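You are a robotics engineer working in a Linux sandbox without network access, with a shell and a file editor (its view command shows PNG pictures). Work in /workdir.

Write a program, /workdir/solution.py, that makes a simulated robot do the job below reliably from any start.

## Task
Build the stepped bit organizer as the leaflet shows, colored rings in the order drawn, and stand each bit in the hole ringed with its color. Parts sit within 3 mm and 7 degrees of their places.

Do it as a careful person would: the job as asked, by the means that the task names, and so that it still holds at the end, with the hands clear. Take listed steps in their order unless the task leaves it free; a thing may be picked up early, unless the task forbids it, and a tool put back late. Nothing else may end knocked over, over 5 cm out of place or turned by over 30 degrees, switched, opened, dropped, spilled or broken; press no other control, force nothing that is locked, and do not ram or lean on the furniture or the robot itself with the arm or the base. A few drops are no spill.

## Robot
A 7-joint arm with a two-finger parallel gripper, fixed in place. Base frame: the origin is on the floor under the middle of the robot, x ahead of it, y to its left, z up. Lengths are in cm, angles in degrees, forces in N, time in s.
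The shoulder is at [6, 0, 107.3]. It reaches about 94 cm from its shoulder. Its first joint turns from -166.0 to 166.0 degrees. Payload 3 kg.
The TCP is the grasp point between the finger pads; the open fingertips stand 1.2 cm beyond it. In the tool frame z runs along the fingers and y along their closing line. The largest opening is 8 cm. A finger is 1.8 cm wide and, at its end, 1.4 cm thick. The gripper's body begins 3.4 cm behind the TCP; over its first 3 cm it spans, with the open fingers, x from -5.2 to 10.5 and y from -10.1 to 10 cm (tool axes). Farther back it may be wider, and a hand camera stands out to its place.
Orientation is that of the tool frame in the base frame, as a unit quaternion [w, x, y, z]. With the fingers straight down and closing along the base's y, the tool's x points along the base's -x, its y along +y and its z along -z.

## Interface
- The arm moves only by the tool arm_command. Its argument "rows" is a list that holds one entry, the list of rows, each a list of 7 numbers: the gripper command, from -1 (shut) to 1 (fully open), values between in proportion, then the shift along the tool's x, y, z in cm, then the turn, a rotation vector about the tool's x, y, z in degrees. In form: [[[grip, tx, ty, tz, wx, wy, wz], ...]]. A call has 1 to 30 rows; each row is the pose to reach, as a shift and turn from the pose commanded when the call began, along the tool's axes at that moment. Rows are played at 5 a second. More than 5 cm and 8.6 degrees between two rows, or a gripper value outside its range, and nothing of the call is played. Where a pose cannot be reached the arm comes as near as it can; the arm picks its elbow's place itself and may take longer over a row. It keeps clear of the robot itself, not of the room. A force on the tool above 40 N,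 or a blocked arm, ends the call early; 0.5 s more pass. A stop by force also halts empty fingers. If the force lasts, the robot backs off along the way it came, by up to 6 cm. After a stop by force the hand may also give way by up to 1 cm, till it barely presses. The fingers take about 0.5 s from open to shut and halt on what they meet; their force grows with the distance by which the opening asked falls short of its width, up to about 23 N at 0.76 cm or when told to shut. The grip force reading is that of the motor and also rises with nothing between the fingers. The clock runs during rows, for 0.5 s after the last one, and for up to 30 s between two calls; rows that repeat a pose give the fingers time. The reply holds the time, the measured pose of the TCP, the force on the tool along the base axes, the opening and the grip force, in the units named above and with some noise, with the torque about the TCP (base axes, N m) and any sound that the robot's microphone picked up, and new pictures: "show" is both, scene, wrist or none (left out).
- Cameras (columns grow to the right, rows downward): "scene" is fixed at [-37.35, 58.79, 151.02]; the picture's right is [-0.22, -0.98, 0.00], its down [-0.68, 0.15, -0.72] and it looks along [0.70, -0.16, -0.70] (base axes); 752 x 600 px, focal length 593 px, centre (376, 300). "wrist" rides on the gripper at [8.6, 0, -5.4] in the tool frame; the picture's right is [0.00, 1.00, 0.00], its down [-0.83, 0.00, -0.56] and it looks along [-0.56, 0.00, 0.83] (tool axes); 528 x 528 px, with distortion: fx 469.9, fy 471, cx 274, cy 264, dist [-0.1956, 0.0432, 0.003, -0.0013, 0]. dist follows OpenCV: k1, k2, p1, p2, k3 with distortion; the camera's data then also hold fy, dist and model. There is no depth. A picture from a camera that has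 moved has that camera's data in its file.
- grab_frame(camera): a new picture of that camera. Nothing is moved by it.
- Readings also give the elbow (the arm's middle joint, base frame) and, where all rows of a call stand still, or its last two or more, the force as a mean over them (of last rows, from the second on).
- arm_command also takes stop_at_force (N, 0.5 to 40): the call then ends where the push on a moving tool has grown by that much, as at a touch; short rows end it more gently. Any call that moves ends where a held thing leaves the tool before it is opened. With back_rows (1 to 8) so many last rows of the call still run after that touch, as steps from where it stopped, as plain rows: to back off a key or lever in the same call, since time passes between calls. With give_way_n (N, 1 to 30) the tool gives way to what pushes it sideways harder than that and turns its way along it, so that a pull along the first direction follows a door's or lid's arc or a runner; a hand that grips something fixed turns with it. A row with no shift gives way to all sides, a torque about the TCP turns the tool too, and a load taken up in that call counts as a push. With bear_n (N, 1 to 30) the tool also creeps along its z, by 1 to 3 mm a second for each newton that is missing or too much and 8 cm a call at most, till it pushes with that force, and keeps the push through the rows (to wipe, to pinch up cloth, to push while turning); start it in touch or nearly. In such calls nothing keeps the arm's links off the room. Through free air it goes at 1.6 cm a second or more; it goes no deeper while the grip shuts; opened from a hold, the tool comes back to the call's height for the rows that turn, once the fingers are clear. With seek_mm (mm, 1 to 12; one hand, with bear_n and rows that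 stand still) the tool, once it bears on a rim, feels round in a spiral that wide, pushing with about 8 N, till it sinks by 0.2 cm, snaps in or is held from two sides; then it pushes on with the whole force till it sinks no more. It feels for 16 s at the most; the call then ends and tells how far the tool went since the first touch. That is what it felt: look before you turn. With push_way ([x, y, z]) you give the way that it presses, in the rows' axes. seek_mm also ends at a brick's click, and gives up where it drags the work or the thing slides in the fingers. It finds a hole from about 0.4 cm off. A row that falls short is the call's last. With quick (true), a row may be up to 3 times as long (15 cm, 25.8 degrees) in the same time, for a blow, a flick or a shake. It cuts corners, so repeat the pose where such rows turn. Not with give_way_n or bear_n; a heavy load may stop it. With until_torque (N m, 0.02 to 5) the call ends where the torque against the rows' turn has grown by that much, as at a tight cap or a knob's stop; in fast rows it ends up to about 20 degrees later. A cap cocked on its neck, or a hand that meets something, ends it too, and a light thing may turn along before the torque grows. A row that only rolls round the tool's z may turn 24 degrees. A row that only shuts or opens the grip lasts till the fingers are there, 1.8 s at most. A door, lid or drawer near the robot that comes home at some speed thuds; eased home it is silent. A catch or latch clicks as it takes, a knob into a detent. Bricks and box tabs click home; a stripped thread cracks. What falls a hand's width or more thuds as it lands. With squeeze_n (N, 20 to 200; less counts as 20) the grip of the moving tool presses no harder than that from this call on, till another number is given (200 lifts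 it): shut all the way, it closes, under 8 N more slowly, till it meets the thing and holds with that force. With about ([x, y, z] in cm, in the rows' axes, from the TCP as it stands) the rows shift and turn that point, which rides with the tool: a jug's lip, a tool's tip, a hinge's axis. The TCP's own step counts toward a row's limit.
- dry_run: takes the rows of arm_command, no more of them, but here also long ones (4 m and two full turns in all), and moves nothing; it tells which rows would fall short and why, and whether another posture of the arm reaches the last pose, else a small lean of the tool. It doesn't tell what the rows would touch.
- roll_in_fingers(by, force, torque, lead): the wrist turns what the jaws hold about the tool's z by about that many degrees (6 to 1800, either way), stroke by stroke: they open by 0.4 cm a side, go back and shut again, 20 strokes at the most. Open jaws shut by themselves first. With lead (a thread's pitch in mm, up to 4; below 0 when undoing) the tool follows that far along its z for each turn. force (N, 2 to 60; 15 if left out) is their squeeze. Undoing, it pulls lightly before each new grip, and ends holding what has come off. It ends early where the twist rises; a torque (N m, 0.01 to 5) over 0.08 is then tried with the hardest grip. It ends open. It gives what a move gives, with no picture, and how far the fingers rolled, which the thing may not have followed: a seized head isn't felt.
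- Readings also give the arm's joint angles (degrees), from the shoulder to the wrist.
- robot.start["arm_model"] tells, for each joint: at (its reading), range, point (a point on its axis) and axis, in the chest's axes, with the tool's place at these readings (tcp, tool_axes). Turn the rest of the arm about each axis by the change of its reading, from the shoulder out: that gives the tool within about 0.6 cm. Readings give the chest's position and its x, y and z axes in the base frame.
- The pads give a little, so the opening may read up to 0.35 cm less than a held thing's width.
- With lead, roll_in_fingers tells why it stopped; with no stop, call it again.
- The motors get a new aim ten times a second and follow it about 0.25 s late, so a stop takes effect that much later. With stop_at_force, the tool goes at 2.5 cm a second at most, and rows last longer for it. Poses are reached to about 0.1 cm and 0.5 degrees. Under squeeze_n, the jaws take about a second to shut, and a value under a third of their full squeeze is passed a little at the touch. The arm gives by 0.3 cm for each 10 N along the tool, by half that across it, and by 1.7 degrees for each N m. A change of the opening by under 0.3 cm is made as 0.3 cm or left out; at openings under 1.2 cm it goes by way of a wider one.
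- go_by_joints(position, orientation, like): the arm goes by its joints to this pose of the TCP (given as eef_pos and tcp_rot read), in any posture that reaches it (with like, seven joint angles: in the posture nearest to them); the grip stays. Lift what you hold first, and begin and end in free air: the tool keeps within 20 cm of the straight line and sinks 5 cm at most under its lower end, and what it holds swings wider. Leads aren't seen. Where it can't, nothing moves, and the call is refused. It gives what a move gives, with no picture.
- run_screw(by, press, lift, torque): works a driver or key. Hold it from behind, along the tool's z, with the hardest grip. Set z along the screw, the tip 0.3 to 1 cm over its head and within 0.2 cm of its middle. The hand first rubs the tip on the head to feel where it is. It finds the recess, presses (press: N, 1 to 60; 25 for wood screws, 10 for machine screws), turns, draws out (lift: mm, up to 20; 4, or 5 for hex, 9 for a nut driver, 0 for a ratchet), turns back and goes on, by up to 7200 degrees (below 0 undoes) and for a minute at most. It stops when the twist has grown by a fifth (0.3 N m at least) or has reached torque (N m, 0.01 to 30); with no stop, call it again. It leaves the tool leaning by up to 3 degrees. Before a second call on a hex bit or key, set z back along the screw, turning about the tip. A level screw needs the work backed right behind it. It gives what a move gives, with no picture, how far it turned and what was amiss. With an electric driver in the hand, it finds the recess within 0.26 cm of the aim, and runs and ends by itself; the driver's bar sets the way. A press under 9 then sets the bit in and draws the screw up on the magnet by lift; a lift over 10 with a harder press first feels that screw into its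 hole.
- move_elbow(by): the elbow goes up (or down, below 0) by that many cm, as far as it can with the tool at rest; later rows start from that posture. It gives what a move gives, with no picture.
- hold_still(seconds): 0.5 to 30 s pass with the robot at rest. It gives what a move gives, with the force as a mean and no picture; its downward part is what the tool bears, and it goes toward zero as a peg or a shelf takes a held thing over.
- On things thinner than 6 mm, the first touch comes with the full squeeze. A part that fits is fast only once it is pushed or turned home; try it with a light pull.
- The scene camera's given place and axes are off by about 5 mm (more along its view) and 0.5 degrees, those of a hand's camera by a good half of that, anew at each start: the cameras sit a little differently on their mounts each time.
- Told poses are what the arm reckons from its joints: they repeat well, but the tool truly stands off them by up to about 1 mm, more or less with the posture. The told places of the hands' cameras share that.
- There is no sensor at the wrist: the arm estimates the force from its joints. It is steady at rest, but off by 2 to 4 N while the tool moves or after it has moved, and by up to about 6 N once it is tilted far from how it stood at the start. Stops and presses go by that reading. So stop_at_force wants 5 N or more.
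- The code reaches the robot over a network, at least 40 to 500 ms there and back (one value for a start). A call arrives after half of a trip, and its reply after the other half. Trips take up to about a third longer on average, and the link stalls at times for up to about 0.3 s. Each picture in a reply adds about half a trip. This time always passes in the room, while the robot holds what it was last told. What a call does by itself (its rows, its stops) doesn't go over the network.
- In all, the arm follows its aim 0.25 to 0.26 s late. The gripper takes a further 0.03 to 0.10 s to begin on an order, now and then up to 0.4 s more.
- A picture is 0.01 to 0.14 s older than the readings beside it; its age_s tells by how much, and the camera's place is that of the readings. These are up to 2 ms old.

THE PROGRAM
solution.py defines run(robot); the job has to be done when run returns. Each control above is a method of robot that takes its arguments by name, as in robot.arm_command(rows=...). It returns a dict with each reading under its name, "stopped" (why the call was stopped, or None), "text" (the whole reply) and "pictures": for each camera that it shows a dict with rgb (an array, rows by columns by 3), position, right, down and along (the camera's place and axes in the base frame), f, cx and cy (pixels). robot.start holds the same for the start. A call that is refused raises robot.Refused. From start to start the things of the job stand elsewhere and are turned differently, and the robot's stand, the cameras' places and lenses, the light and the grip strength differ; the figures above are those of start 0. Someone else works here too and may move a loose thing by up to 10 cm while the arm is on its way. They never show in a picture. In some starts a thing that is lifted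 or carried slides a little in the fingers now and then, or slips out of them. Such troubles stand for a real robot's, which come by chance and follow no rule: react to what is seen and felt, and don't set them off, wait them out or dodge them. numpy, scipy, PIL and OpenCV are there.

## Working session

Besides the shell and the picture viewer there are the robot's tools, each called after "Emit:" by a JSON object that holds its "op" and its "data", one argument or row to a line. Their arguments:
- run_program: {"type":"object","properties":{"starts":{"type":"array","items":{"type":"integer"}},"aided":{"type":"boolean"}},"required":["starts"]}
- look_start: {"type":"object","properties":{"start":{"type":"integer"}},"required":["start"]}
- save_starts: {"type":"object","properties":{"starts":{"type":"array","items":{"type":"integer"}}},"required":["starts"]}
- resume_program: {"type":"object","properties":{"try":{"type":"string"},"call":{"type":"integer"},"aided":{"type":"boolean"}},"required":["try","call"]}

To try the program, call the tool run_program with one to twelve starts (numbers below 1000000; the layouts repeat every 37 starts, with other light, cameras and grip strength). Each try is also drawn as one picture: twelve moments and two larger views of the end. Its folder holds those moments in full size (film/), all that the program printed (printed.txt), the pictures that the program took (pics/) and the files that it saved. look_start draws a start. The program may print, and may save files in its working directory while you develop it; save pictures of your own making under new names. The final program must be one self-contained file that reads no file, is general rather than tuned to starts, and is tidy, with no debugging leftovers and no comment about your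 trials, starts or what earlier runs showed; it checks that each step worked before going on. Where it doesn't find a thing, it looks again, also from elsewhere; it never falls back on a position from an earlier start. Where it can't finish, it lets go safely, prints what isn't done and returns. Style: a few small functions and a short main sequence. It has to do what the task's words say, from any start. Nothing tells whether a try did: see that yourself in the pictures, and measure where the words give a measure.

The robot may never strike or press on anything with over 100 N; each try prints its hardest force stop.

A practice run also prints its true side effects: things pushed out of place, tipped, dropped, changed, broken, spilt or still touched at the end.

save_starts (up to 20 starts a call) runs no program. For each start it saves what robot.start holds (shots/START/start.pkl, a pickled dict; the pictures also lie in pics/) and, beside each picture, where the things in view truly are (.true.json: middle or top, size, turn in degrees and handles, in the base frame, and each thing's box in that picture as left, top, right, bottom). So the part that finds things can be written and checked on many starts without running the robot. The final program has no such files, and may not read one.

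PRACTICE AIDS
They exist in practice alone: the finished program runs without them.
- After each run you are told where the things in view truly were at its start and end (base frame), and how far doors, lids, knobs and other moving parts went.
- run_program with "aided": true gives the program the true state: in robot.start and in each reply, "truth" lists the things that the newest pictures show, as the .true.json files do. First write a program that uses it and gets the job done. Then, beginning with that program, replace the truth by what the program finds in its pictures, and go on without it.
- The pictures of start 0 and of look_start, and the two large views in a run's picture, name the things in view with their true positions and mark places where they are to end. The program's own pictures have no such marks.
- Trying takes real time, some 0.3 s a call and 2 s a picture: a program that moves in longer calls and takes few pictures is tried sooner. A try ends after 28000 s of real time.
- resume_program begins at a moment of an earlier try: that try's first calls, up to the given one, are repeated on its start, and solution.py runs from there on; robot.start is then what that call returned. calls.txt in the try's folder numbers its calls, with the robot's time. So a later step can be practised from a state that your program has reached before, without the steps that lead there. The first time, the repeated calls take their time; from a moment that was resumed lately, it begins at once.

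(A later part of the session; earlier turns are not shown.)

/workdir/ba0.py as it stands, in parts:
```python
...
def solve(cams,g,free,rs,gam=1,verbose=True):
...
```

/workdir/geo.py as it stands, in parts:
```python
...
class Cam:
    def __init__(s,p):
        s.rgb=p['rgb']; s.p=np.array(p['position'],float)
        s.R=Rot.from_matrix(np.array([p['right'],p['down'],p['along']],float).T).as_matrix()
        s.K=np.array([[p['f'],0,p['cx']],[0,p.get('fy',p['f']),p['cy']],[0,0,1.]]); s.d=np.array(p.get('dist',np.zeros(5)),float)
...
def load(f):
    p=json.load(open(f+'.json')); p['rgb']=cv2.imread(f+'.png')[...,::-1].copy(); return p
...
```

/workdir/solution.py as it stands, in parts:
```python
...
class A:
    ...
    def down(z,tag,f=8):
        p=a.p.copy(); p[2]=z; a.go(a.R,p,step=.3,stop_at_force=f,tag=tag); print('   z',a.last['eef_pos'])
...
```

View /workdir/tmp/m.png

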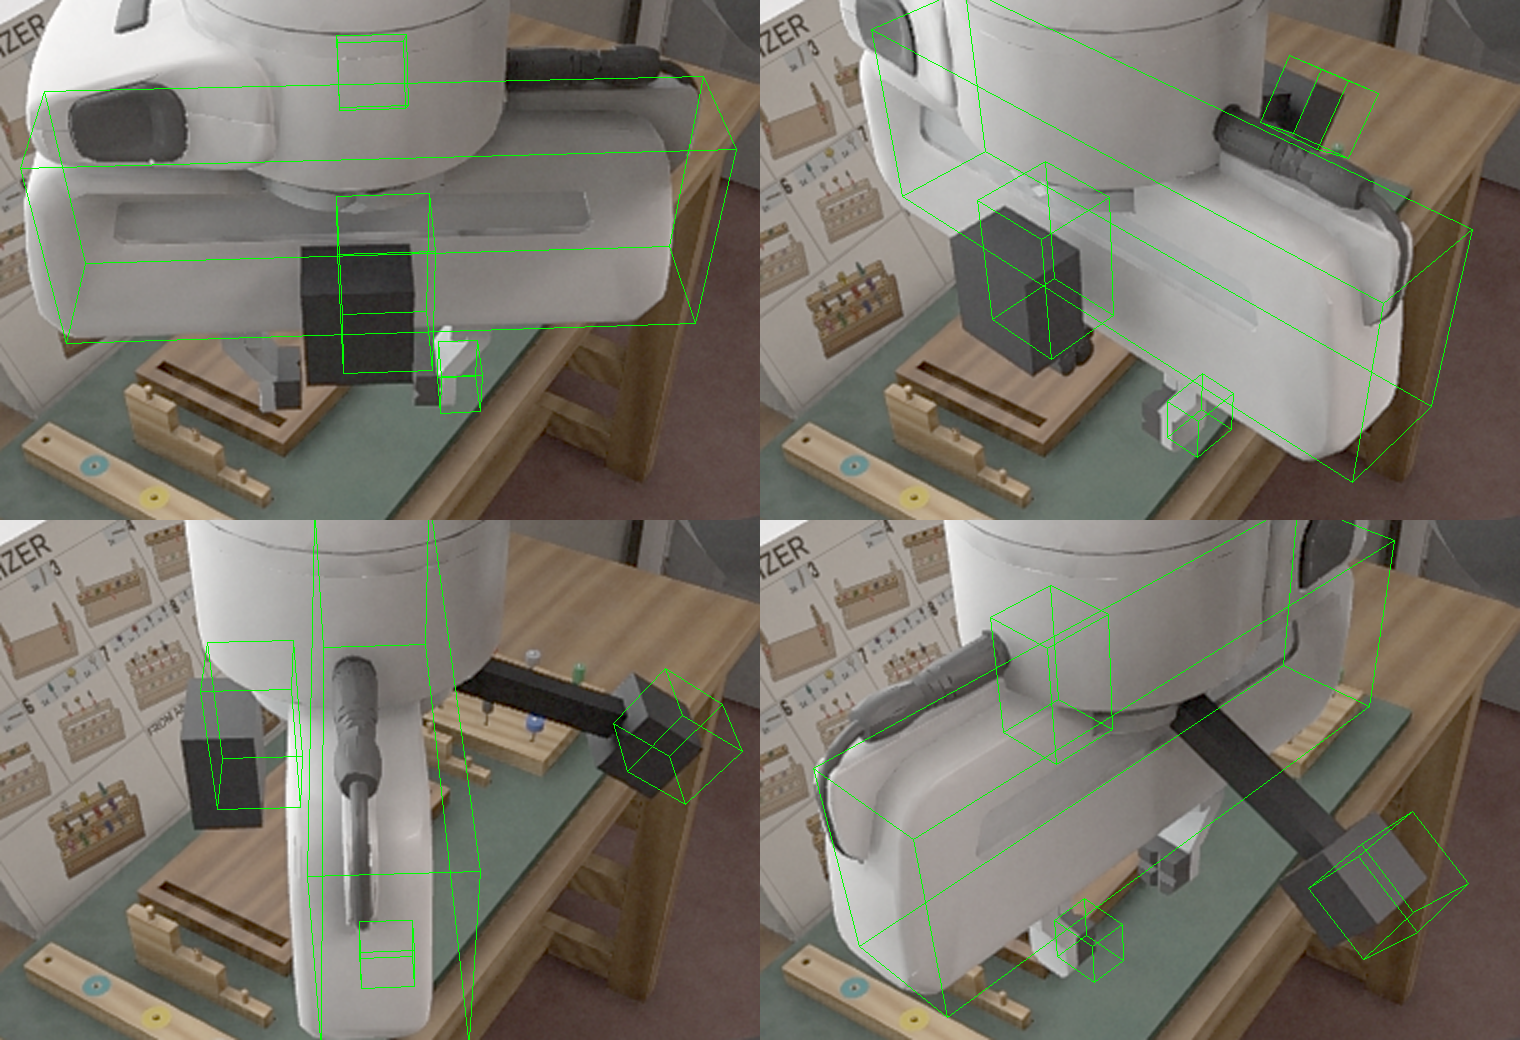

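View /workdir/tmp/m2.png

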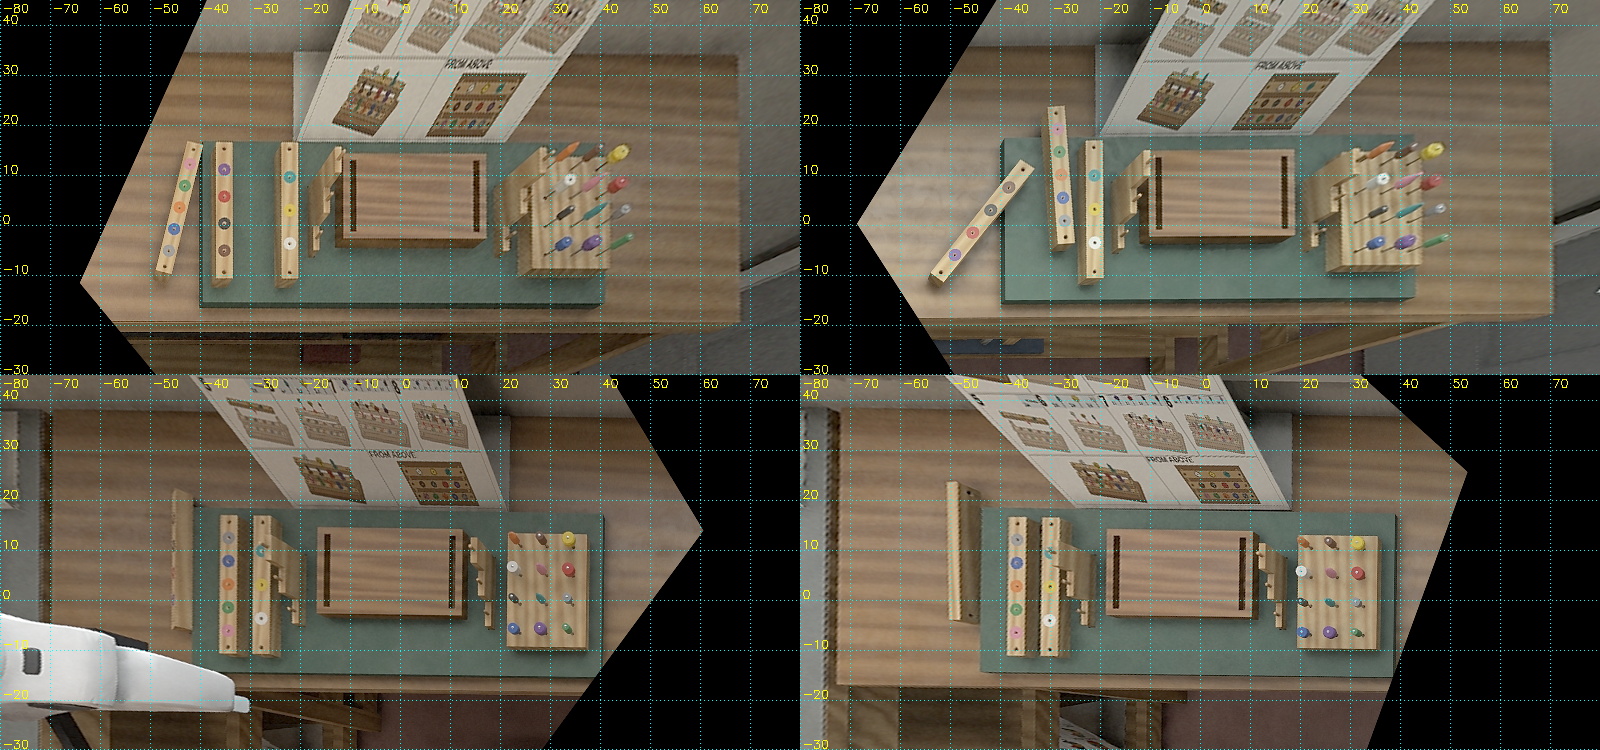

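```bash
mkdir -p /workdir/src && cd /workdir && cat > src/a_model.py <<'E'
"""Builds the stepped bit organizer and stands each bit in the hole ringed with its colour.

Lengths are in cm and angles in degrees. A pose is a 4 x 4 matrix, in the robot's base frame unless
said otherwise. Every part is located by fitting the edges of its model to the hand camera's
pictures: before it is taken, while it is held and after it has been set down.
"""
from functools import cached_property
from itertools import product

import cv2
import numpy as np
from numpy.linalg import inv, norm
from scipy.ndimage import gaussian_filter1d
from scipy.optimize import linear_sum_assignment
from scipy.spatial.transform import Rotation


# ------------------------------------------------------------------------------------------ poses

def shift(x=0.0, y=0.0, z=0.0):
    pose = np.eye(4)
    pose[:3, 3] = x, y, z
    return pose


def turn(x=0.0, y=0.0, z=0.0):
    pose = np.eye(4)
    pose[:3, :3] = cv2.Rodrigues(np.radians([x, y, z]))[0]
    return pose


def from_vector(vector):
    return shift(*vector[:3]) @ turn(*vector[3:6])


def to_vector(pose):
    return np.r_[pose[:3, 3], Rotation.from_matrix(pose[:3, :3]).as_rotvec(degrees=True)]


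def apply(pose, points):
    return np.asarray(points, float) @ pose[:3, :3].T + pose[:3, 3]


def bearing(vector):
    return np.degrees(np.arctan2(vector[1], vector[0]))


def lean(pose):
    """The angle between the pose's z axis and the vertical."""
    return np.degrees(np.arccos(np.clip(pose[2, 2], -1, 1)))


def wrap(angle):
    return (angle + 180) % 360 - 180


# ----------------------------------------------------------------------------------------- shapes

class Solid:
    """A box, or a cylinder about its z axis."""

    def __init__(self, pose, half, is_round=False):
        self.pose, self.half, self.is_round = pose, np.array(half, float), is_round
        self.inverse = inv(pose)

    def moved(self, pose):
        return Solid(pose @ self.pose, self.half, self.is_round)

    def distance(self, points):
        local = apply(self.inverse, points)
        beyond = np.abs(local) - self.half
        if self.is_round:
            beyond = np.c_[norm(local[:, :2], axis=1) - self.half[0], beyond[:, 2]]
        return norm(np.maximum(beyond, 0), axis=1) + np.minimum(beyond.max(1), 0)

    def hides(self, points, eye, margin):
        """Whether the solid, grown by the margin, stands between each point and the eye."""
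        start = apply(self.inverse, eye)
        way = apply(self.inverse, points) - start + 1e-9
        half = self.half + margin
        ends = np.array([-half - start, half - start])[:, None] / way
        enter, leave = ends.min(0).max(1), ends.max(0).min(1)
        if self.is_round:
            square = (way[:, :2] ** 2).sum(1)
            middle = -way[:, :2] @ start[:2] / square
            chord = np.sqrt(np.maximum(middle ** 2 - (start[:2] @ start[:2] - half[0] ** 2) / square, 0))
            enter, leave = np.maximum(enter, middle - chord), np.minimum(leave, middle + chord)
        return np.maximum(enter, 0) < np.minimum(leave, 1 - 4 * max(margin, 0) / norm(way, axis=1))

    def skin(self, step):
        """Points on the surface of the solid's box."""
        axes = [np.linspace(-h, h, int(2 * h / step) + 2) for h in self.half]
        points = np.array(list(product(*axes)))
        return apply(self.pose, points[(np.abs(points) >= self.half).any(1)])


def box(x, y, z):
    return Solid(shift(*np.mean([x, y, z], 1)), np.ptp([x, y, z], axis=1) / 2)


def rod(radius, z, y=0.0):
    return Solid(shift(0, y, np.mean(z)), (radius, radius, np.ptp(z) / 2), True)


def loop(corners):
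    return list(zip(corners, np.roll(corners, 1, axis=0)))


def rectangle(x, y, z):
    return loop([(x[0], y[0], z), (x[1], y[0], z), (x[1], y[1], z), (x[0], y[1], z)])


def prism(x, section):
    """The edges of a section in y and z that is drawn out along x."""
    near, far = ([(end, y, z) for y, z in section] for end in x)
    return loop(near) + loop(far) + list(zip(near, far))


class Shape:
    """Solids, and the edges that show: lines, level circles (x, y, z, r) and the flanks of round
    pieces, which are given by their two rims."""

    def __init__(self, solids, lines=(), circles=(), flanks=()):
        self.solids, self.lines, self.circles, self.flanks = solids, list(lines), circles, flanks

    def at(self, pose):
        return [solid.moved(pose) for solid in self.solids]

    def flank_lines(self, eye):
        for (x, y, z0, r0), (_, _, z1, r1) in self.flanks:
            across = eye[:2] - (x, y)
            cosine = (r0 + (r1 - r0) / (z1 - z0) * (eye[2] - z0)) / norm(across)
            for sign in (-1, 1) if abs(cosine) < 1 else ():
                angle = np.radians(bearing(across)) + sign * np.arccos(cosine)
                yield [(x + r * np.cos(angle), y + r * np.sin(angle), z) for z, r in ((z0, r0), (z1, r1))]

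    def outline(self, eye):
        """Points on the edges that face the eye and the edges' directions, in the shape's frame."""
        points, tangents = [], []
        for a, b in np.array(self.lines + list(self.flank_lines(eye)), float):
            count = int(norm(b - a) / (0.01 * norm((a + b) / 2 - eye)))
            points.append(np.linspace(a, b, count + 2)[1:-1])
            tangents.append(np.tile((b - a) / norm(b - a), (count, 1)))
        for x, y, z, r in self.circles:
            angles = np.linspace(0, 2 * np.pi, int(700 * r / norm(eye - (x, y, z))), endpoint=False)
            points.append(np.c_[np.cos(angles), np.sin(angles), 0 * angles] * r + (x, y, z))
            tangents.append(np.c_[-np.sin(angles), np.cos(angles), 0 * angles])
        points, tangents = np.vstack(points), np.vstack(tangents)
        shown = ~np.any([solid.hides(points, eye, -0.02) for solid in self.solids], axis=0)
        return points[shown], tangents[shown]
E
cat > src/b_kit.py <<'E'


# ---------------------------------------------------------------------------------------- the kit

# The station's frame lies in the middle of the base's top: x runs to the right, y to the leaflet.
BASE_HEIGHT, MAT_Z, BENCH_Z = 77.4, -1.9, -3.4
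SLOT_X, SLOT_DEPTH, STEP_LENGTH, STEP_RISE, PEG_HEIGHT = 11.9, 1.2, 4.6, 2.4, 1.2
RAIL_HALF, RAIL_HEIGHT, RING_RADIUS = (13.1, 1.6), 2.0, 1.2
HOLE_DEPTH, SHANK_RADIUS, SHANK_LENGTH = 1.6, 0.16, 3.4
BLOCK_PLACE = shift(30, -3.25, 0.1)
BLOCK_HOLES = [shift(x, y, -HOLE_DEPTH) for x, y in product((-5, 0, 5), (-8.25, -2.75, 2.75, 8.25))]

# The leaflet's rails from the front to the back: the rings' pitch and their colours from the left.
LEAFLET = {"five hole rail": (4.4, ("pink", "green", "orange", "blue", "grey")),
           "four hole rail": (5.2, ("brown", "black", "red", "purple")),
           "three hole rail": (6.4, ("white", "yellow", "teal"))}

# Each head's profile as (height over the tip, radius).
HEADS = {"pink": ((3.4, 0.8), (4.2, 0.8), (5.6, 0.2)),
         "green": ((3.4, 0.65), (5.1, 0.65)),
         "orange": ((3.4, 0.7), (4.8, 0.7), (5.6, 0.2)),
         "blue": ((3.4, 0.95), (4.2, 0.95)),
         "grey": ((3.4, 0.6), (4.0, 0.8), (4.7, 0.8)),
         "brown": ((3.4, 0.75), (4.9, 0.75)),
         "black": ((3.4, 0.65), (4.7, 0.65)),
         "red": ((3.4, 1.1), (4.3, 1.1)),
         "purple": ((3.4, 0.9), (3.6, 1.1), (4.3, 1.1), (4.5, 0.9)),
         "white": ((3.4, 1.0), (4.6, 1.0)),
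         "yellow": ((3.4, 1.0), (3.6, 1.2), (4.2, 1.2), (4.4, 1.0)),
         "teal": ((3.4, 0.65), (4.6, 0.65), (5.8, 0.16))}

# Colours as the logarithm of red, green and blue light, against that of the pale wood.
COLOURS = {"wood": (0, 0, 0)}


def slab_shape(half, depth, marks=(), circles=()):
    """A box under its frame's origin, with further lines and circles on it."""
    x, y = (-half[0], half[0]), (-half[1], half[1])
    edges = prism(x, [(y[0], 0), (y[1], 0), (y[1], -depth), (y[0], -depth)])
    return Shape([box(x, y, (-depth, 0))], edges + list(marks), circles)


def side_shape():
    """A stepped side over the middle of its foot; the steps rise along y."""
    ends, tops = STEP_LENGTH * (np.arange(4) - 1.5), STEP_RISE * np.arange(1, 4)
    section = [(ends[0], 0)] + [(ends[i + k], tops[i]) for i in range(3) for k in (0, 1)] + [(ends[3], 0)]
    solids = [box((-0.6, 0.6), (ends[i], ends[3]), (0, tops[i])) for i in range(3)]
    solids += [rod(0.29, (top, top + PEG_HEIGHT), end + STEP_LENGTH / 2) for end, top in zip(ends, tops)]
    return Shape(solids, prism((-0.6, 0.6), section))


def ring_places(rail):
    pitch, colours = LEAFLET[rail]
    return {colour: pitch * (i - (len(colours) - 1) / 2) for i, colour in enumerate(colours)}


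def rail_shape(rail):
    circles = [(x, 0, 0, r) for x in ring_places(rail).values() for r in (RING_RADIUS, 0.36)]
    return slab_shape(RAIL_HALF, RAIL_HEIGHT, circles=circles)


def bit_shape(colour):
    """A bit that stands on the tip of its shank."""
    rims = [(0, 0, z, r) for z, r in HEADS[colour]]
    shank = [(0, 0, z, SHANK_RADIUS) for z in (0, SHANK_LENGTH)]
    flanks = [shank] + list(zip(rims, rims[1:]))
    solids = [rod(min(a[3], b[3]), (a[2], b[2])) for a, b in flanks]
    return Shape(solids, circles=[shank[0], rims[0], rims[-1]], flanks=flanks)


BASE = slab_shape((13.8, 8.2), -MAT_Z, [line for x in (-SLOT_X, SLOT_X)
                                        for line in rectangle((x - 0.64, x + 0.64), (-6.95, 6.95), 0)])
BLOCK = slab_shape((7.5, 10.75), 2.0)
MAT = box((-40, 40), (-20.2, 9.8), (BENCH_Z, MAT_Z))
FURNITURE = [MAT, box((-70, 70), (-22, 33), (BENCH_Z - 8, BENCH_Z)), box((-99, 99), (31, 40), (BENCH_Z, 60)),
             box((-23, 23), (-0.5, 1), (0, 33)).moved(shift(0, 13, BENCH_Z) @ turn(x=-33))]

# The hand, in the tool's frame.
CAMERA_MOUNT = shift(8.62, 0, -5.42) @ turn(y=-34.22) @ turn(z=90)
HAND_BODY = [box((-2.1, 2.1), (-10.1, 10.1), (-10, -3.5)), box((-5.2, -2.1), (-1.5, 1.5), (-8.5, -4.3)),
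             box((-1.5, 1.5), (-1.5, 1.5), (-2.6, 0)).moved(CAMERA_MOUNT), box((-4.5, 4.5), (-4.5, 4.5), (-22, -10))]


def finger_solids(gap):
    finger = [box((-0.9, 0.9), (0, 1.4), (-0.8, 1.2)), box((-1, 1), (0.8, 2.1), (-2.0, -0.8)),
              box((-1.1, 1.1), (0, 2.7), (-3.6, -2.0))]
    return [solid.moved(turn(z=angle) @ shift(y=gap / 2)) for angle in (0, 180) for solid in finger]
E
cat > src/c_vision.py <<'E'


# ----------------------------------------------------------------------------------------- vision

class View:
    """One picture, with the pose of its camera and what the hand hides in it."""

    def __init__(self, picture):
        self.light = (picture["rgb"].astype(np.float32) / 255) ** 2.2
        self.size = np.array(self.light.shape[1::-1])
        self.focal = np.array([picture["f"], picture.get("fy", picture["f"])])
        self.centre = np.array([picture["cx"], picture["cy"]])
        self.lens = picture.get("dist", np.zeros(5))
        axes = np.array([picture["right"], picture["down"], picture["along"]]).T
        self.pose = shift(*picture["position"])
        self.pose[:3, :3] = Rotation.from_matrix(axes).as_matrix()
        self.hand, self.fingers = None, []

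    def mount_on(self, hand_position, mount, gap):
        """Takes the hand's turn from the camera's finer reading, then puts the camera on its true mount."""
        self.hand = self.pose @ inv(CAMERA_MOUNT)
        self.hand[:3, 3] = hand_position
        self.pose = self.hand @ mount
        self.fingers = [solid.moved(self.hand) for solid in finger_solids(gap)]
        return self

    def pixels(self, local):
        """Where points of the camera's frame appear."""
        flat = np.clip(local[..., :2] / np.maximum(local[..., 2:], 1e-3), -1.2, 1.2)
        k1, k2, p1, p2, k3 = self.lens
        square = (flat ** 2).sum(-1, keepdims=True)
        gain = 1 + square * (k1 + square * (k2 + square * k3)) + 2 * flat @ [[p2], [p1]]
        return (flat * gain + square * [p2, p1]) * self.focal + self.centre

    def project(self, points):
        return self.pixels(apply(inv(self.pose), points))

    def shows(self, points, others=(), margin=0.05):
        pixels = self.project(points)
        shown = ((pixels > 5) & (pixels < self.size - 6)).all(1)
        for solid in [*others, *self.fingers]:
            shown &= ~solid.hides(points, self.pose[:3, 3], margin)
        return shown

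    @staticmethod
    def read(image, pixels):
        rows = pixels.astype(np.float32).reshape(len(pixels), -1, 2)
        values = cv2.remap(image, rows, None, cv2.INTER_LINEAR, borderMode=cv2.BORDER_REPLICATE)
        return values.reshape(pixels.shape[:-1] + image.shape[2:])

    @cached_property
    def tones(self):
        return np.log(cv2.GaussianBlur(self.light, (0, 0), 1.2) + 0.003)

    @cached_property
    def edge_maps(self):
        """How clear an edge is at each pixel, for eight directions of its normal."""
        dy, dx = np.gradient(self.tones, axis=(0, 1))
        slopes = np.array([norm(dx * np.cos(a) + dy * np.sin(a), axis=2) for a in np.arange(8) * np.pi / 8])
        slopes = np.maximum(slopes - np.roll(slopes, 4, axis=0), 0)
        return np.array([cv2.GaussianBlur(s ** 2 / (s ** 2 + 0.08 ** 2), (0, 0), 1.0) for s in slopes])

    def edge_offsets(self, pixels, normals, reach):
        """The distance along each normal to the best edge within reach, and a weight for it."""
        across, along = np.arange(-reach - 3, reach + 3.1, 0.5), np.arange(-2, 3)
        grid = (pixels[:, None, None] + across[:, None, None] * normals[:, None, None]
                + along[:, None] * (normals[:, ::-1] * (1, -1))[:, None, None])
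        profiles = self.read(self.light, grid).mean(2)
        slope = norm(gaussian_filter1d(profiles, 1.6, axis=1, order=1), axis=2)
        slope /= profiles.mean((1, 2))[:, None] + 0.005
        peaks = (slope >= np.roll(slope, 1, 1)) & (slope > np.roll(slope, -1, 1)) & (np.abs(across) <= reach)
        best = np.argmax(slope * peaks * np.exp(-(across / reach) ** 2), axis=1)
        rows = np.arange(len(best))
        before, top, after = (slope[rows, (best + k) % len(across)] for k in (-1, 0, 1))
        offsets = across[best] + 0.25 * (before - after) / np.minimum(before - 2 * top + after, -1e-9)
        weights = peaks[rows, best] * top ** 2 / (top ** 2 + 0.05 ** 2)
        return np.clip(offsets, -reach, reach), weights


class Trace:
    """The visible edge points of a shape in a view, and how they move with the unknowns.
    seat(view, x) gives the shape's pose in the camera's frame."""

    def __init__(self, shape, view, seat, x, others):
        local = seat(view, x)
        points, tangents = shape.outline(inv(local)[:3, 3])
        shown = view.shows(apply(view.pose @ local, points), others)
        points, tangents = points[shown], tangents[shown]
        self.view, self.pixels = view, view.pixels(apply(local, points))
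        ahead = view.pixels(apply(local, points + 0.01 * tangents)) - self.pixels
        self.normals = ahead[:, ::-1] * (1, -1) / (norm(ahead, axis=1)[:, None] + 1e-12)
        self.motion = np.array([view.pixels(apply(seat(view, x + 1e-3 * unit), points)) - self.pixels
                                for unit in np.eye(len(x))]) / 1e-3

    def clarity(self, changes):
        """The summed clarity of the picture's edges under the trace, for many changes of the unknowns."""
        moved = np.clip(np.rint(self.pixels + np.tensordot(changes, self.motion, 1)), 0, self.view.size - 1)
        columns, rows = np.moveaxis(moved.astype(int), -1, 0)
        direction = np.rint(np.arctan2(self.normals[:, 1], self.normals[:, 0]) * 8 / np.pi).astype(int) % 8
        return self.view.edge_maps[direction, rows, columns].sum(1)

    def misses(self, reach):
        offsets, weights = self.view.edge_offsets(self.pixels, self.normals, reach)
        return np.c_[(self.motion * self.normals).sum(2).T, offsets, weights]


def vote(traces, spread):
    """Draws changes of the unknowns at random and closes in on the one that covers most edges."""
    random, count = np.random.default_rng(0), sum(len(trace.pixels) for trace in traces)
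    changes = np.zeros((1, len(spread)))
    for scale, keep in ((1, 60), (0.35, 30), (0.15, 10), (0.06, 1)):
        changes = np.r_[changes, np.resize(changes, (2000, len(spread)))
                        + scale * spread * random.normal(size=(2000, len(spread)))]
        score = sum(trace.clarity(changes) for trace in traces) / count
        changes = changes[np.argsort(0.002 * ((changes / spread) ** 2).sum(1) - score)[:keep]]
    return changes[0]


def align(shape, views, seat, spread, others=(), wide=True):
    """The unknowns, of the given prior spread, that lay the shape's edges on those of the pictures,
    and the share of the shape's visible edges that the pictures then confirm."""
    spread = np.array(spread, float)
    x = np.zeros(len(spread))
    for reach in [None] * wide + [5, 3, 2, 2]:
        traces = [trace for view in views if len((trace := Trace(shape, view, seat, x, others)).pixels)]
        if sum(len(trace.pixels) for trace in traces) < 12:
            return x, 0.0
        if reach is None:
            x = vote(traces, spread)
            continue
        table = np.vstack([trace.misses(reach) for trace in traces])
        slopes, offsets, weights, change = table[:, :-2], table[:, -2], table[:, -1], 0 * x
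        for _ in range(8):
            trust = weights / (1 + ((offsets - slopes @ change) / (0.25 * reach)) ** 2)
            change = np.linalg.solve(slopes.T * trust @ slopes + np.diag(spread ** -2),
                                     slopes.T @ (trust * offsets) - x / spread ** 2)
        x = x + change
    return x, np.mean(weights * (np.abs(offsets - slopes @ change) < 0.8))


def fit(shape, pose, views, spread, others=(), wide=True, pivot=None):
    """The shape's pose near the given one; the spread is along and about the pivot's axes."""
    pivot = pose if pivot is None else pivot
    rest = inv(pivot) @ pose
    x, support = align(shape, views, lambda view, x: inv(view.pose) @ pivot @ from_vector(x) @ rest,
                       spread, others, wide)
    return pivot @ from_vector(x) @ rest, support


def plan_grid(half, step):
    """Level points round the origin, as rows along y and columns along x."""
    x, y = np.meshgrid(*(step * np.arange(-int(h / step), int(h / step) + 1) for h in half))
    return np.dstack([x, y, 0 * x])


def match(view, image, middle, radius, step, pattern, angles):
    """The level poses at which a pattern best matches the image as seen from above, the best first."""
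    points = apply(middle, plan_grid((radius, radius), step))
    plan = View.read(image, view.project(points))
    hidden = ~view.shows(points.reshape(-1, 3)).reshape(points.shape[:2])
    if hidden.all():
        return []
    plan[hidden] = np.median(plan[~hidden], axis=0)
    plan += np.random.default_rng(0).normal(0, 0.03, plan.shape).astype(np.float32)
    centre, found = len(plan) // 2, []
    for angle in angles:
        turned = cv2.warpAffine(plan, cv2.getRotationMatrix2D((centre, centre), float(angle), 1), plan.shape[:2])
        scores = cv2.matchTemplate(turned, pattern.astype(np.float32), cv2.TM_CCOEFF_NORMED)
        _, score, _, corner = cv2.minMaxLoc(scores)
        x, y = step * (np.array(corner) + np.array(pattern.shape[1::-1]) // 2 - centre)
        found.append((score, middle @ turn(z=angle) @ shift(x, y)))
    return sorted(found, key=lambda entry: -entry[0])


def spot_station(view):
    """The station's rough pose, from the pattern of the green mat with the base and the block on it."""
    points = plan_grid((46, 22), 1.0) + (0, -1, MAT_Z - 0.1)
    flat, raised = points.reshape(-1, 3), points.reshape(-1, 3) + (0, 0, 1)
    covered = np.min([solid.distance(raised) for solid in BASE.solids + BLOCK.at(BLOCK_PLACE)], axis=0) < 0
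    pattern = ((MAT.distance(flat) < 0) & ~covered).reshape(points.shape[:2])
    green = np.clip(view.tones[..., 1] - view.tones[..., 0], -0.3, 0.5)
    found = match(view, green, shift(45, 10, BASE_HEIGHT - 1), 110, 1.0, pattern, np.arange(-180, 30, 1.5))
    return (found[0][0], found[0][1] @ shift(0, 1, 1)) if found else (0, None)
E
cat > build.sh <<'E'
#!/bin/bash
cd /workdir; cat src/[a-z]_*.py > sol.py
E
chmod +x build.sh; ./build.sh; cat > t_station.py <<'E'
import pickle,json,time,sys
from sol import *
np.set_printoptions(precision=2,suppress=True,linewidth=200)
def true_station(i):
    t=[x for x in json.load(open(f'shots/{i}/pics/000_scene.true.json'))['things'] if 'side' in x['name']]
    c=(np.array(t[0]['centre'])+t[1]['centre'])/2
    return shift(c[0],c[1],77.4)@turn(z=t[0]['yaw'])@shift(0,3)
if __name__=='__main__':
  out=[]
  for i in range(39):
    d=pickle.load(open(f'shots/{i}/start.pkl','rb')); t=time.time()
    s,T=spot_station(View(d['pictures']['scene'])); e=to_vector(inv(true_station(i))@T)
    out.append(f'{i}:{s:.2f} {e[0]:.1f} {e[1]:.1f} {e[5]:.1f}')
  print(' | '.join(out),time.time()-t)
E
python3 t_station.py
```

```text
0:0.65 -2.2 2.3 0.0 | 1:0.65 -2.2 1.3 0.0 | 2:0.54 17.8 -46.7 0.0 | 3:0.64 -2.2 -0.7 0.0 | 4:0.61 1.7 0.3 0.0 | 5:0.60 1.8 1.9 -1.5 | 6:0.62 0.8 1.3 0.0 | 7:0.60 0.0 1.0 1.5 | 8:0.62 0.7 1.3 0.0 | 9:0.61 0.8 -0.2 1.5 | 10:0.63 -2.3 1.8 1.5 | 11:0.64 0.8 0.7 -1.5 | 12:0.65 -1.3 0.3 0.0 | 13:0.65 0.8 2.3 0.0 | 14:0.62 0.8 1.3 0.0 | 15:0.65 -1.0 -0.3 1.5 | 16:0.65 -0.1 1.7 1.5 | 17:0.65 1.8 1.3 0.0 | 18:0.57 -0.2 1.3 0.0 | 19:0.62 -2.2 1.3 0.0 | 20:0.61 18.9 -54.4 3.0 | 21:0.61 -1.3 1.3 0.0 | 22:0.64 -0.2 1.3 0.0 | 23:0.61 -2.3 2.3 0.0 | 24:0.63 -1.1 1.1 1.5 | 25:0.66 -1.2 1.3 0.0 | 26:0.60 0.7 2.3 0.0 | 27:0.59 -2.2 0.3 0.0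 | 28:0.61 -0.9 0.7 1.5 | 29:0.54 0.2 0.1 1.5 | 30:0.60 0.8 1.3 0.0 | 31:0.61 -0.2 1.3 0.0 | 32:0.56 -0.3 2.5 -1.5 | 33:0.58 -0.2 2.3 0.0 | 34:0.55 0.8 0.3 0.0 | 35:0.61 -0.2 1.3 0.0 | 36:0.66 -0.2 1.3 0.0 | 37:0.59 -0.2 1.3 0.0 | 38:0.65 -1.2 2.3 0.0 0.08880949020385742
```

```bash
cd /workdir && ls && cat build.sh && cat src/a_model.py src/b_kit.py
```

```text
ba0.py
ba1.py
build.sh
exlib.py
explore1.py
geo.py
pics
runs
shots
sol.py
solution.py
src
start0
t_station.py
tmp
tools_bright.py
tools_montage.py
#!/bin/bash
cd /workdir; cat src/[a-z]_*.py > sol.py
"""Builds the stepped bit organizer and stands each bit in the hole ringed with its colour.

Lengths are in cm and angles in degrees. A pose is a 4 x 4 matrix, in the robot's base frame unless
said otherwise. Every part is located by fitting the edges of its model to the hand camera's
pictures: before it is taken, while it is held and after it has been set down.
"""
from functools import cached_property
from itertools import product

import cv2
import numpy as np
from numpy.linalg import inv, norm
from scipy.ndimage import gaussian_filter1d
from scipy.optimize import linear_sum_assignment
from scipy.spatial.transform import Rotation


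# ------------------------------------------------------------------------------------------ poses

def shift(x=0.0, y=0.0, z=0.0):
    pose = np.eye(4)
    pose[:3, 3] = x, y, z
    return pose


def turn(x=0.0, y=0.0, z=0.0):
    pose = np.eye(4)
    pose[:3, :3] = cv2.Rodrigues(np.radians([x, y, z]))[0]
    return pose


def from_vector(vector):
    return shift(*vector[:3]) @ turn(*vector[3:6])


def to_vector(pose):
    return np.r_[pose[:3, 3], Rotation.from_matrix(pose[:3, :3]).as_rotvec(degrees=True)]


def apply(pose, points):
    return np.asarray(points, float) @ pose[:3, :3].T + pose[:3, 3]


def bearing(vector):
    return np.degrees(np.arctan2(vector[1], vector[0]))


def lean(pose):
    """The angle between the pose's z axis and the vertical."""
    return np.degrees(np.arccos(np.clip(pose[2, 2], -1, 1)))


def wrap(angle):
    return (angle + 180) % 360 - 180


# ----------------------------------------------------------------------------------------- shapes

class Solid:
    """A box, or a cylinder about its z axis."""

    def __init__(self, pose, half, is_round=False):
        self.pose, self.half, self.is_round = pose, np.array(half, float), is_round
        self.inverse = inv(pose)

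    def moved(self, pose):
        return Solid(pose @ self.pose, self.half, self.is_round)

    def distance(self, points):
        local = apply(self.inverse, points)
        beyond = np.abs(local) - self.half
        if self.is_round:
            beyond = np.c_[norm(local[:, :2], axis=1) - self.half[0], beyond[:, 2]]
        return norm(np.maximum(beyond, 0), axis=1) + np.minimum(beyond.max(1), 0)

    def hides(self, points, eye, margin):
        """Whether the solid, grown by the margin, stands between each point and the eye."""
        start = apply(self.inverse, eye)
        way = apply(self.inverse, points) - start + 1e-9
        half = self.half + margin
        ends = np.array([-half - start, half - start])[:, None] / way
        enter, leave = ends.min(0).max(1), ends.max(0).min(1)
        if self.is_round:
            square = (way[:, :2] ** 2).sum(1)
            middle = -way[:, :2] @ start[:2] / square
            chord = np.sqrt(np.maximum(middle ** 2 - (start[:2] @ start[:2] - half[0] ** 2) / square, 0))
            enter, leave = np.maximum(enter, middle - chord), np.minimum(leave, middle + chord)
        return np.maximum(enter, 0) < np.minimum(leave, 1 - 4 * max(margin, 0) / norm(way, axis=1))

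    def skin(self, step):
        """Points on the surface of the solid's box."""
        axes = [np.linspace(-h, h, int(2 * h / step) + 2) for h in self.half]
        points = np.array(list(product(*axes)))
        return apply(self.pose, points[(np.abs(points) >= self.half).any(1)])


def box(x, y, z):
    return Solid(shift(*np.mean([x, y, z], 1)), np.ptp([x, y, z], axis=1) / 2)


def rod(radius, z, y=0.0):
    return Solid(shift(0, y, np.mean(z)), (radius, radius, np.ptp(z) / 2), True)


def loop(corners):
    return list(zip(corners, np.roll(corners, 1, axis=0)))


def rectangle(x, y, z):
    return loop([(x[0], y[0], z), (x[1], y[0], z), (x[1], y[1], z), (x[0], y[1], z)])


def prism(x, section):
    """The edges of a section in y and z that is drawn out along x."""
    near, far = ([(end, y, z) for y, z in section] for end in x)
    return loop(near) + loop(far) + list(zip(near, far))


class Shape:
    """Solids, and the edges that show: lines, level circles (x, y, z, r) and the flanks of round
    pieces, which are given by their two rims."""

    def __init__(self, solids, lines=(), circles=(), flanks=()):
        self.solids, self.lines, self.circles, self.flanks = solids, list(lines), circles, flanks

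    def at(self, pose):
        return [solid.moved(pose) for solid in self.solids]

    def flank_lines(self, eye):
        for (x, y, z0, r0), (_, _, z1, r1) in self.flanks:
            across = eye[:2] - (x, y)
            cosine = (r0 + (r1 - r0) / (z1 - z0) * (eye[2] - z0)) / norm(across)
            for sign in (-1, 1) if abs(cosine) < 1 else ():
                angle = np.radians(bearing(across)) + sign * np.arccos(cosine)
                yield [(x + r * np.cos(angle), y + r * np.sin(angle), z) for z, r in ((z0, r0), (z1, r1))]

    def outline(self, eye):
        """Points on the edges that face the eye and the edges' directions, in the shape's frame."""
        points, tangents = [], []
        for a, b in np.array(self.lines + list(self.flank_lines(eye)), float):
            count = int(norm(b - a) / (0.01 * norm((a + b) / 2 - eye)))
            points.append(np.linspace(a, b, count + 2)[1:-1])
            tangents.append(np.tile((b - a) / norm(b - a), (count, 1)))
        for x, y, z, r in self.circles:
            angles = np.linspace(0, 2 * np.pi, int(700 * r / norm(eye - (x, y, z))), endpoint=False)
            points.append(np.c_[np.cos(angles), np.sin(angles), 0 * angles] * r + (x, y, z))
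            tangents.append(np.c_[-np.sin(angles), np.cos(angles), 0 * angles])
        points, tangents = np.vstack(points), np.vstack(tangents)
        shown = ~np.any([solid.hides(points, eye, -0.02) for solid in self.solids], axis=0)
        return points[shown], tangents[shown]


# ---------------------------------------------------------------------------------------- the kit

# The station's frame lies in the middle of the base's top: x runs to the right, y to the leaflet.
BASE_HEIGHT, MAT_Z, BENCH_Z = 77.4, -1.9, -3.4
SLOT_X, SLOT_DEPTH, STEP_LENGTH, STEP_RISE, PEG_HEIGHT = 11.9, 1.2, 4.6, 2.4, 1.2
RAIL_HALF, RAIL_HEIGHT, RING_RADIUS = (13.1, 1.6), 2.0, 1.2
HOLE_DEPTH, SHANK_RADIUS, SHANK_LENGTH = 1.6, 0.16, 3.4
BLOCK_PLACE = shift(30, -3.25, 0.1)
BLOCK_HOLES = [shift(x, y, -HOLE_DEPTH) for x, y in product((-5, 0, 5), (-8.25, -2.75, 2.75, 8.25))]

# The leaflet's rails from the front to the back: the rings' pitch and their colours from the left.
LEAFLET = {"five hole rail": (4.4, ("pink", "green", "orange", "blue", "grey")),
           "four hole rail": (5.2, ("brown", "black", "red", "purple")),
           "three hole rail": (6.4, ("white", "yellow", "teal"))}

# Each head's profile as (height over the tip, radius).
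HEADS = {"pink": ((3.4, 0.8), (4.2, 0.8), (5.6, 0.2)),
         "green": ((3.4, 0.65), (5.1, 0.65)),
         "orange": ((3.4, 0.7), (4.8, 0.7), (5.6, 0.2)),
         "blue": ((3.4, 0.95), (4.2, 0.95)),
         "grey": ((3.4, 0.6), (4.0, 0.8), (4.7, 0.8)),
         "brown": ((3.4, 0.75), (4.9, 0.75)),
         "black": ((3.4, 0.65), (4.7, 0.65)),
         "red": ((3.4, 1.1), (4.3, 1.1)),
         "purple": ((3.4, 0.9), (3.6, 1.1), (4.3, 1.1), (4.5, 0.9)),
         "white": ((3.4, 1.0), (4.6, 1.0)),
         "yellow": ((3.4, 1.0), (3.6, 1.2), (4.2, 1.2), (4.4, 1.0)),
         "teal": ((3.4, 0.65), (4.6, 0.65), (5.8, 0.16))}

# Colours as the logarithm of red, green and blue light, against that of the pale wood.
COLOURS = {"wood": (0, 0, 0)}


def slab_shape(half, depth, marks=(), circles=()):
    """A box under its frame's origin, with further lines and circles on it."""
    x, y = (-half[0], half[0]), (-half[1], half[1])
    edges = prism(x, [(y[0], 0), (y[1], 0), (y[1], -depth), (y[0], -depth)])
    return Shape([box(x, y, (-depth, 0))], edges + list(marks), circles)


def side_shape():
    """A stepped side over the middle of its foot; the steps rise along y."""
    ends, tops = STEP_LENGTH * (np.arange(4) - 1.5), STEP_RISE * np.arange(1, 4)
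    section = [(ends[0], 0)] + [(ends[i + k], tops[i]) for i in range(3) for k in (0, 1)] + [(ends[3], 0)]
    solids = [box((-0.6, 0.6), (ends[i], ends[3]), (0, tops[i])) for i in range(3)]
    solids += [rod(0.29, (top, top + PEG_HEIGHT), end + STEP_LENGTH / 2) for end, top in zip(ends, tops)]
    return Shape(solids, prism((-0.6, 0.6), section))


def ring_places(rail):
    pitch, colours = LEAFLET[rail]
    return {colour: pitch * (i - (len(colours) - 1) / 2) for i, colour in enumerate(colours)}


def rail_shape(rail):
    circles = [(x, 0, 0, r) for x in ring_places(rail).values() for r in (RING_RADIUS, 0.36)]
    return slab_shape(RAIL_HALF, RAIL_HEIGHT, circles=circles)


def bit_shape(colour):
    """A bit that stands on the tip of its shank."""
    rims = [(0, 0, z, r) for z, r in HEADS[colour]]
    shank = [(0, 0, z, SHANK_RADIUS) for z in (0, SHANK_LENGTH)]
    flanks = [shank] + list(zip(rims, rims[1:]))
    solids = [rod(min(a[3], b[3]), (a[2], b[2])) for a, b in flanks]
    return Shape(solids, circles=[shank[0], rims[0], rims[-1]], flanks=flanks)


BASE = slab_shape((13.8, 8.2), -MAT_Z, [line for x in (-SLOT_X, SLOT_X)
                                        for line in rectangle((x - 0.64, x + 0.64), (-6.95, 6.95), 0)])
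BLOCK = slab_shape((7.5, 10.75), 2.0)
MAT = box((-40, 40), (-20.2, 9.8), (BENCH_Z, MAT_Z))
FURNITURE = [MAT, box((-70, 70), (-22, 33), (BENCH_Z - 8, BENCH_Z)), box((-99, 99), (31, 40), (BENCH_Z, 60)),
             box((-23, 23), (-0.5, 1), (0, 33)).moved(shift(0, 13, BENCH_Z) @ turn(x=-33))]

# The hand, in the tool's frame.
CAMERA_MOUNT = shift(8.62, 0, -5.42) @ turn(y=-34.22) @ turn(z=90)
HAND_BODY = [box((-2.1, 2.1), (-10.1, 10.1), (-10, -3.5)), box((-5.2, -2.1), (-1.5, 1.5), (-8.5, -4.3)),
             box((-1.5, 1.5), (-1.5, 1.5), (-2.6, 0)).moved(CAMERA_MOUNT), box((-4.5, 4.5), (-4.5, 4.5), (-22, -10))]


def finger_solids(gap):
    finger = [box((-0.9, 0.9), (0, 1.4), (-0.8, 1.2)), box((-1, 1), (0.8, 2.1), (-2.0, -0.8)),
              box((-1.1, 1.1), (0, 2.7), (-3.6, -2.0))]
    return [solid.moved(turn(z=angle) @ shift(y=gap / 2)) for angle in (0, 180) for solid in finger]
```

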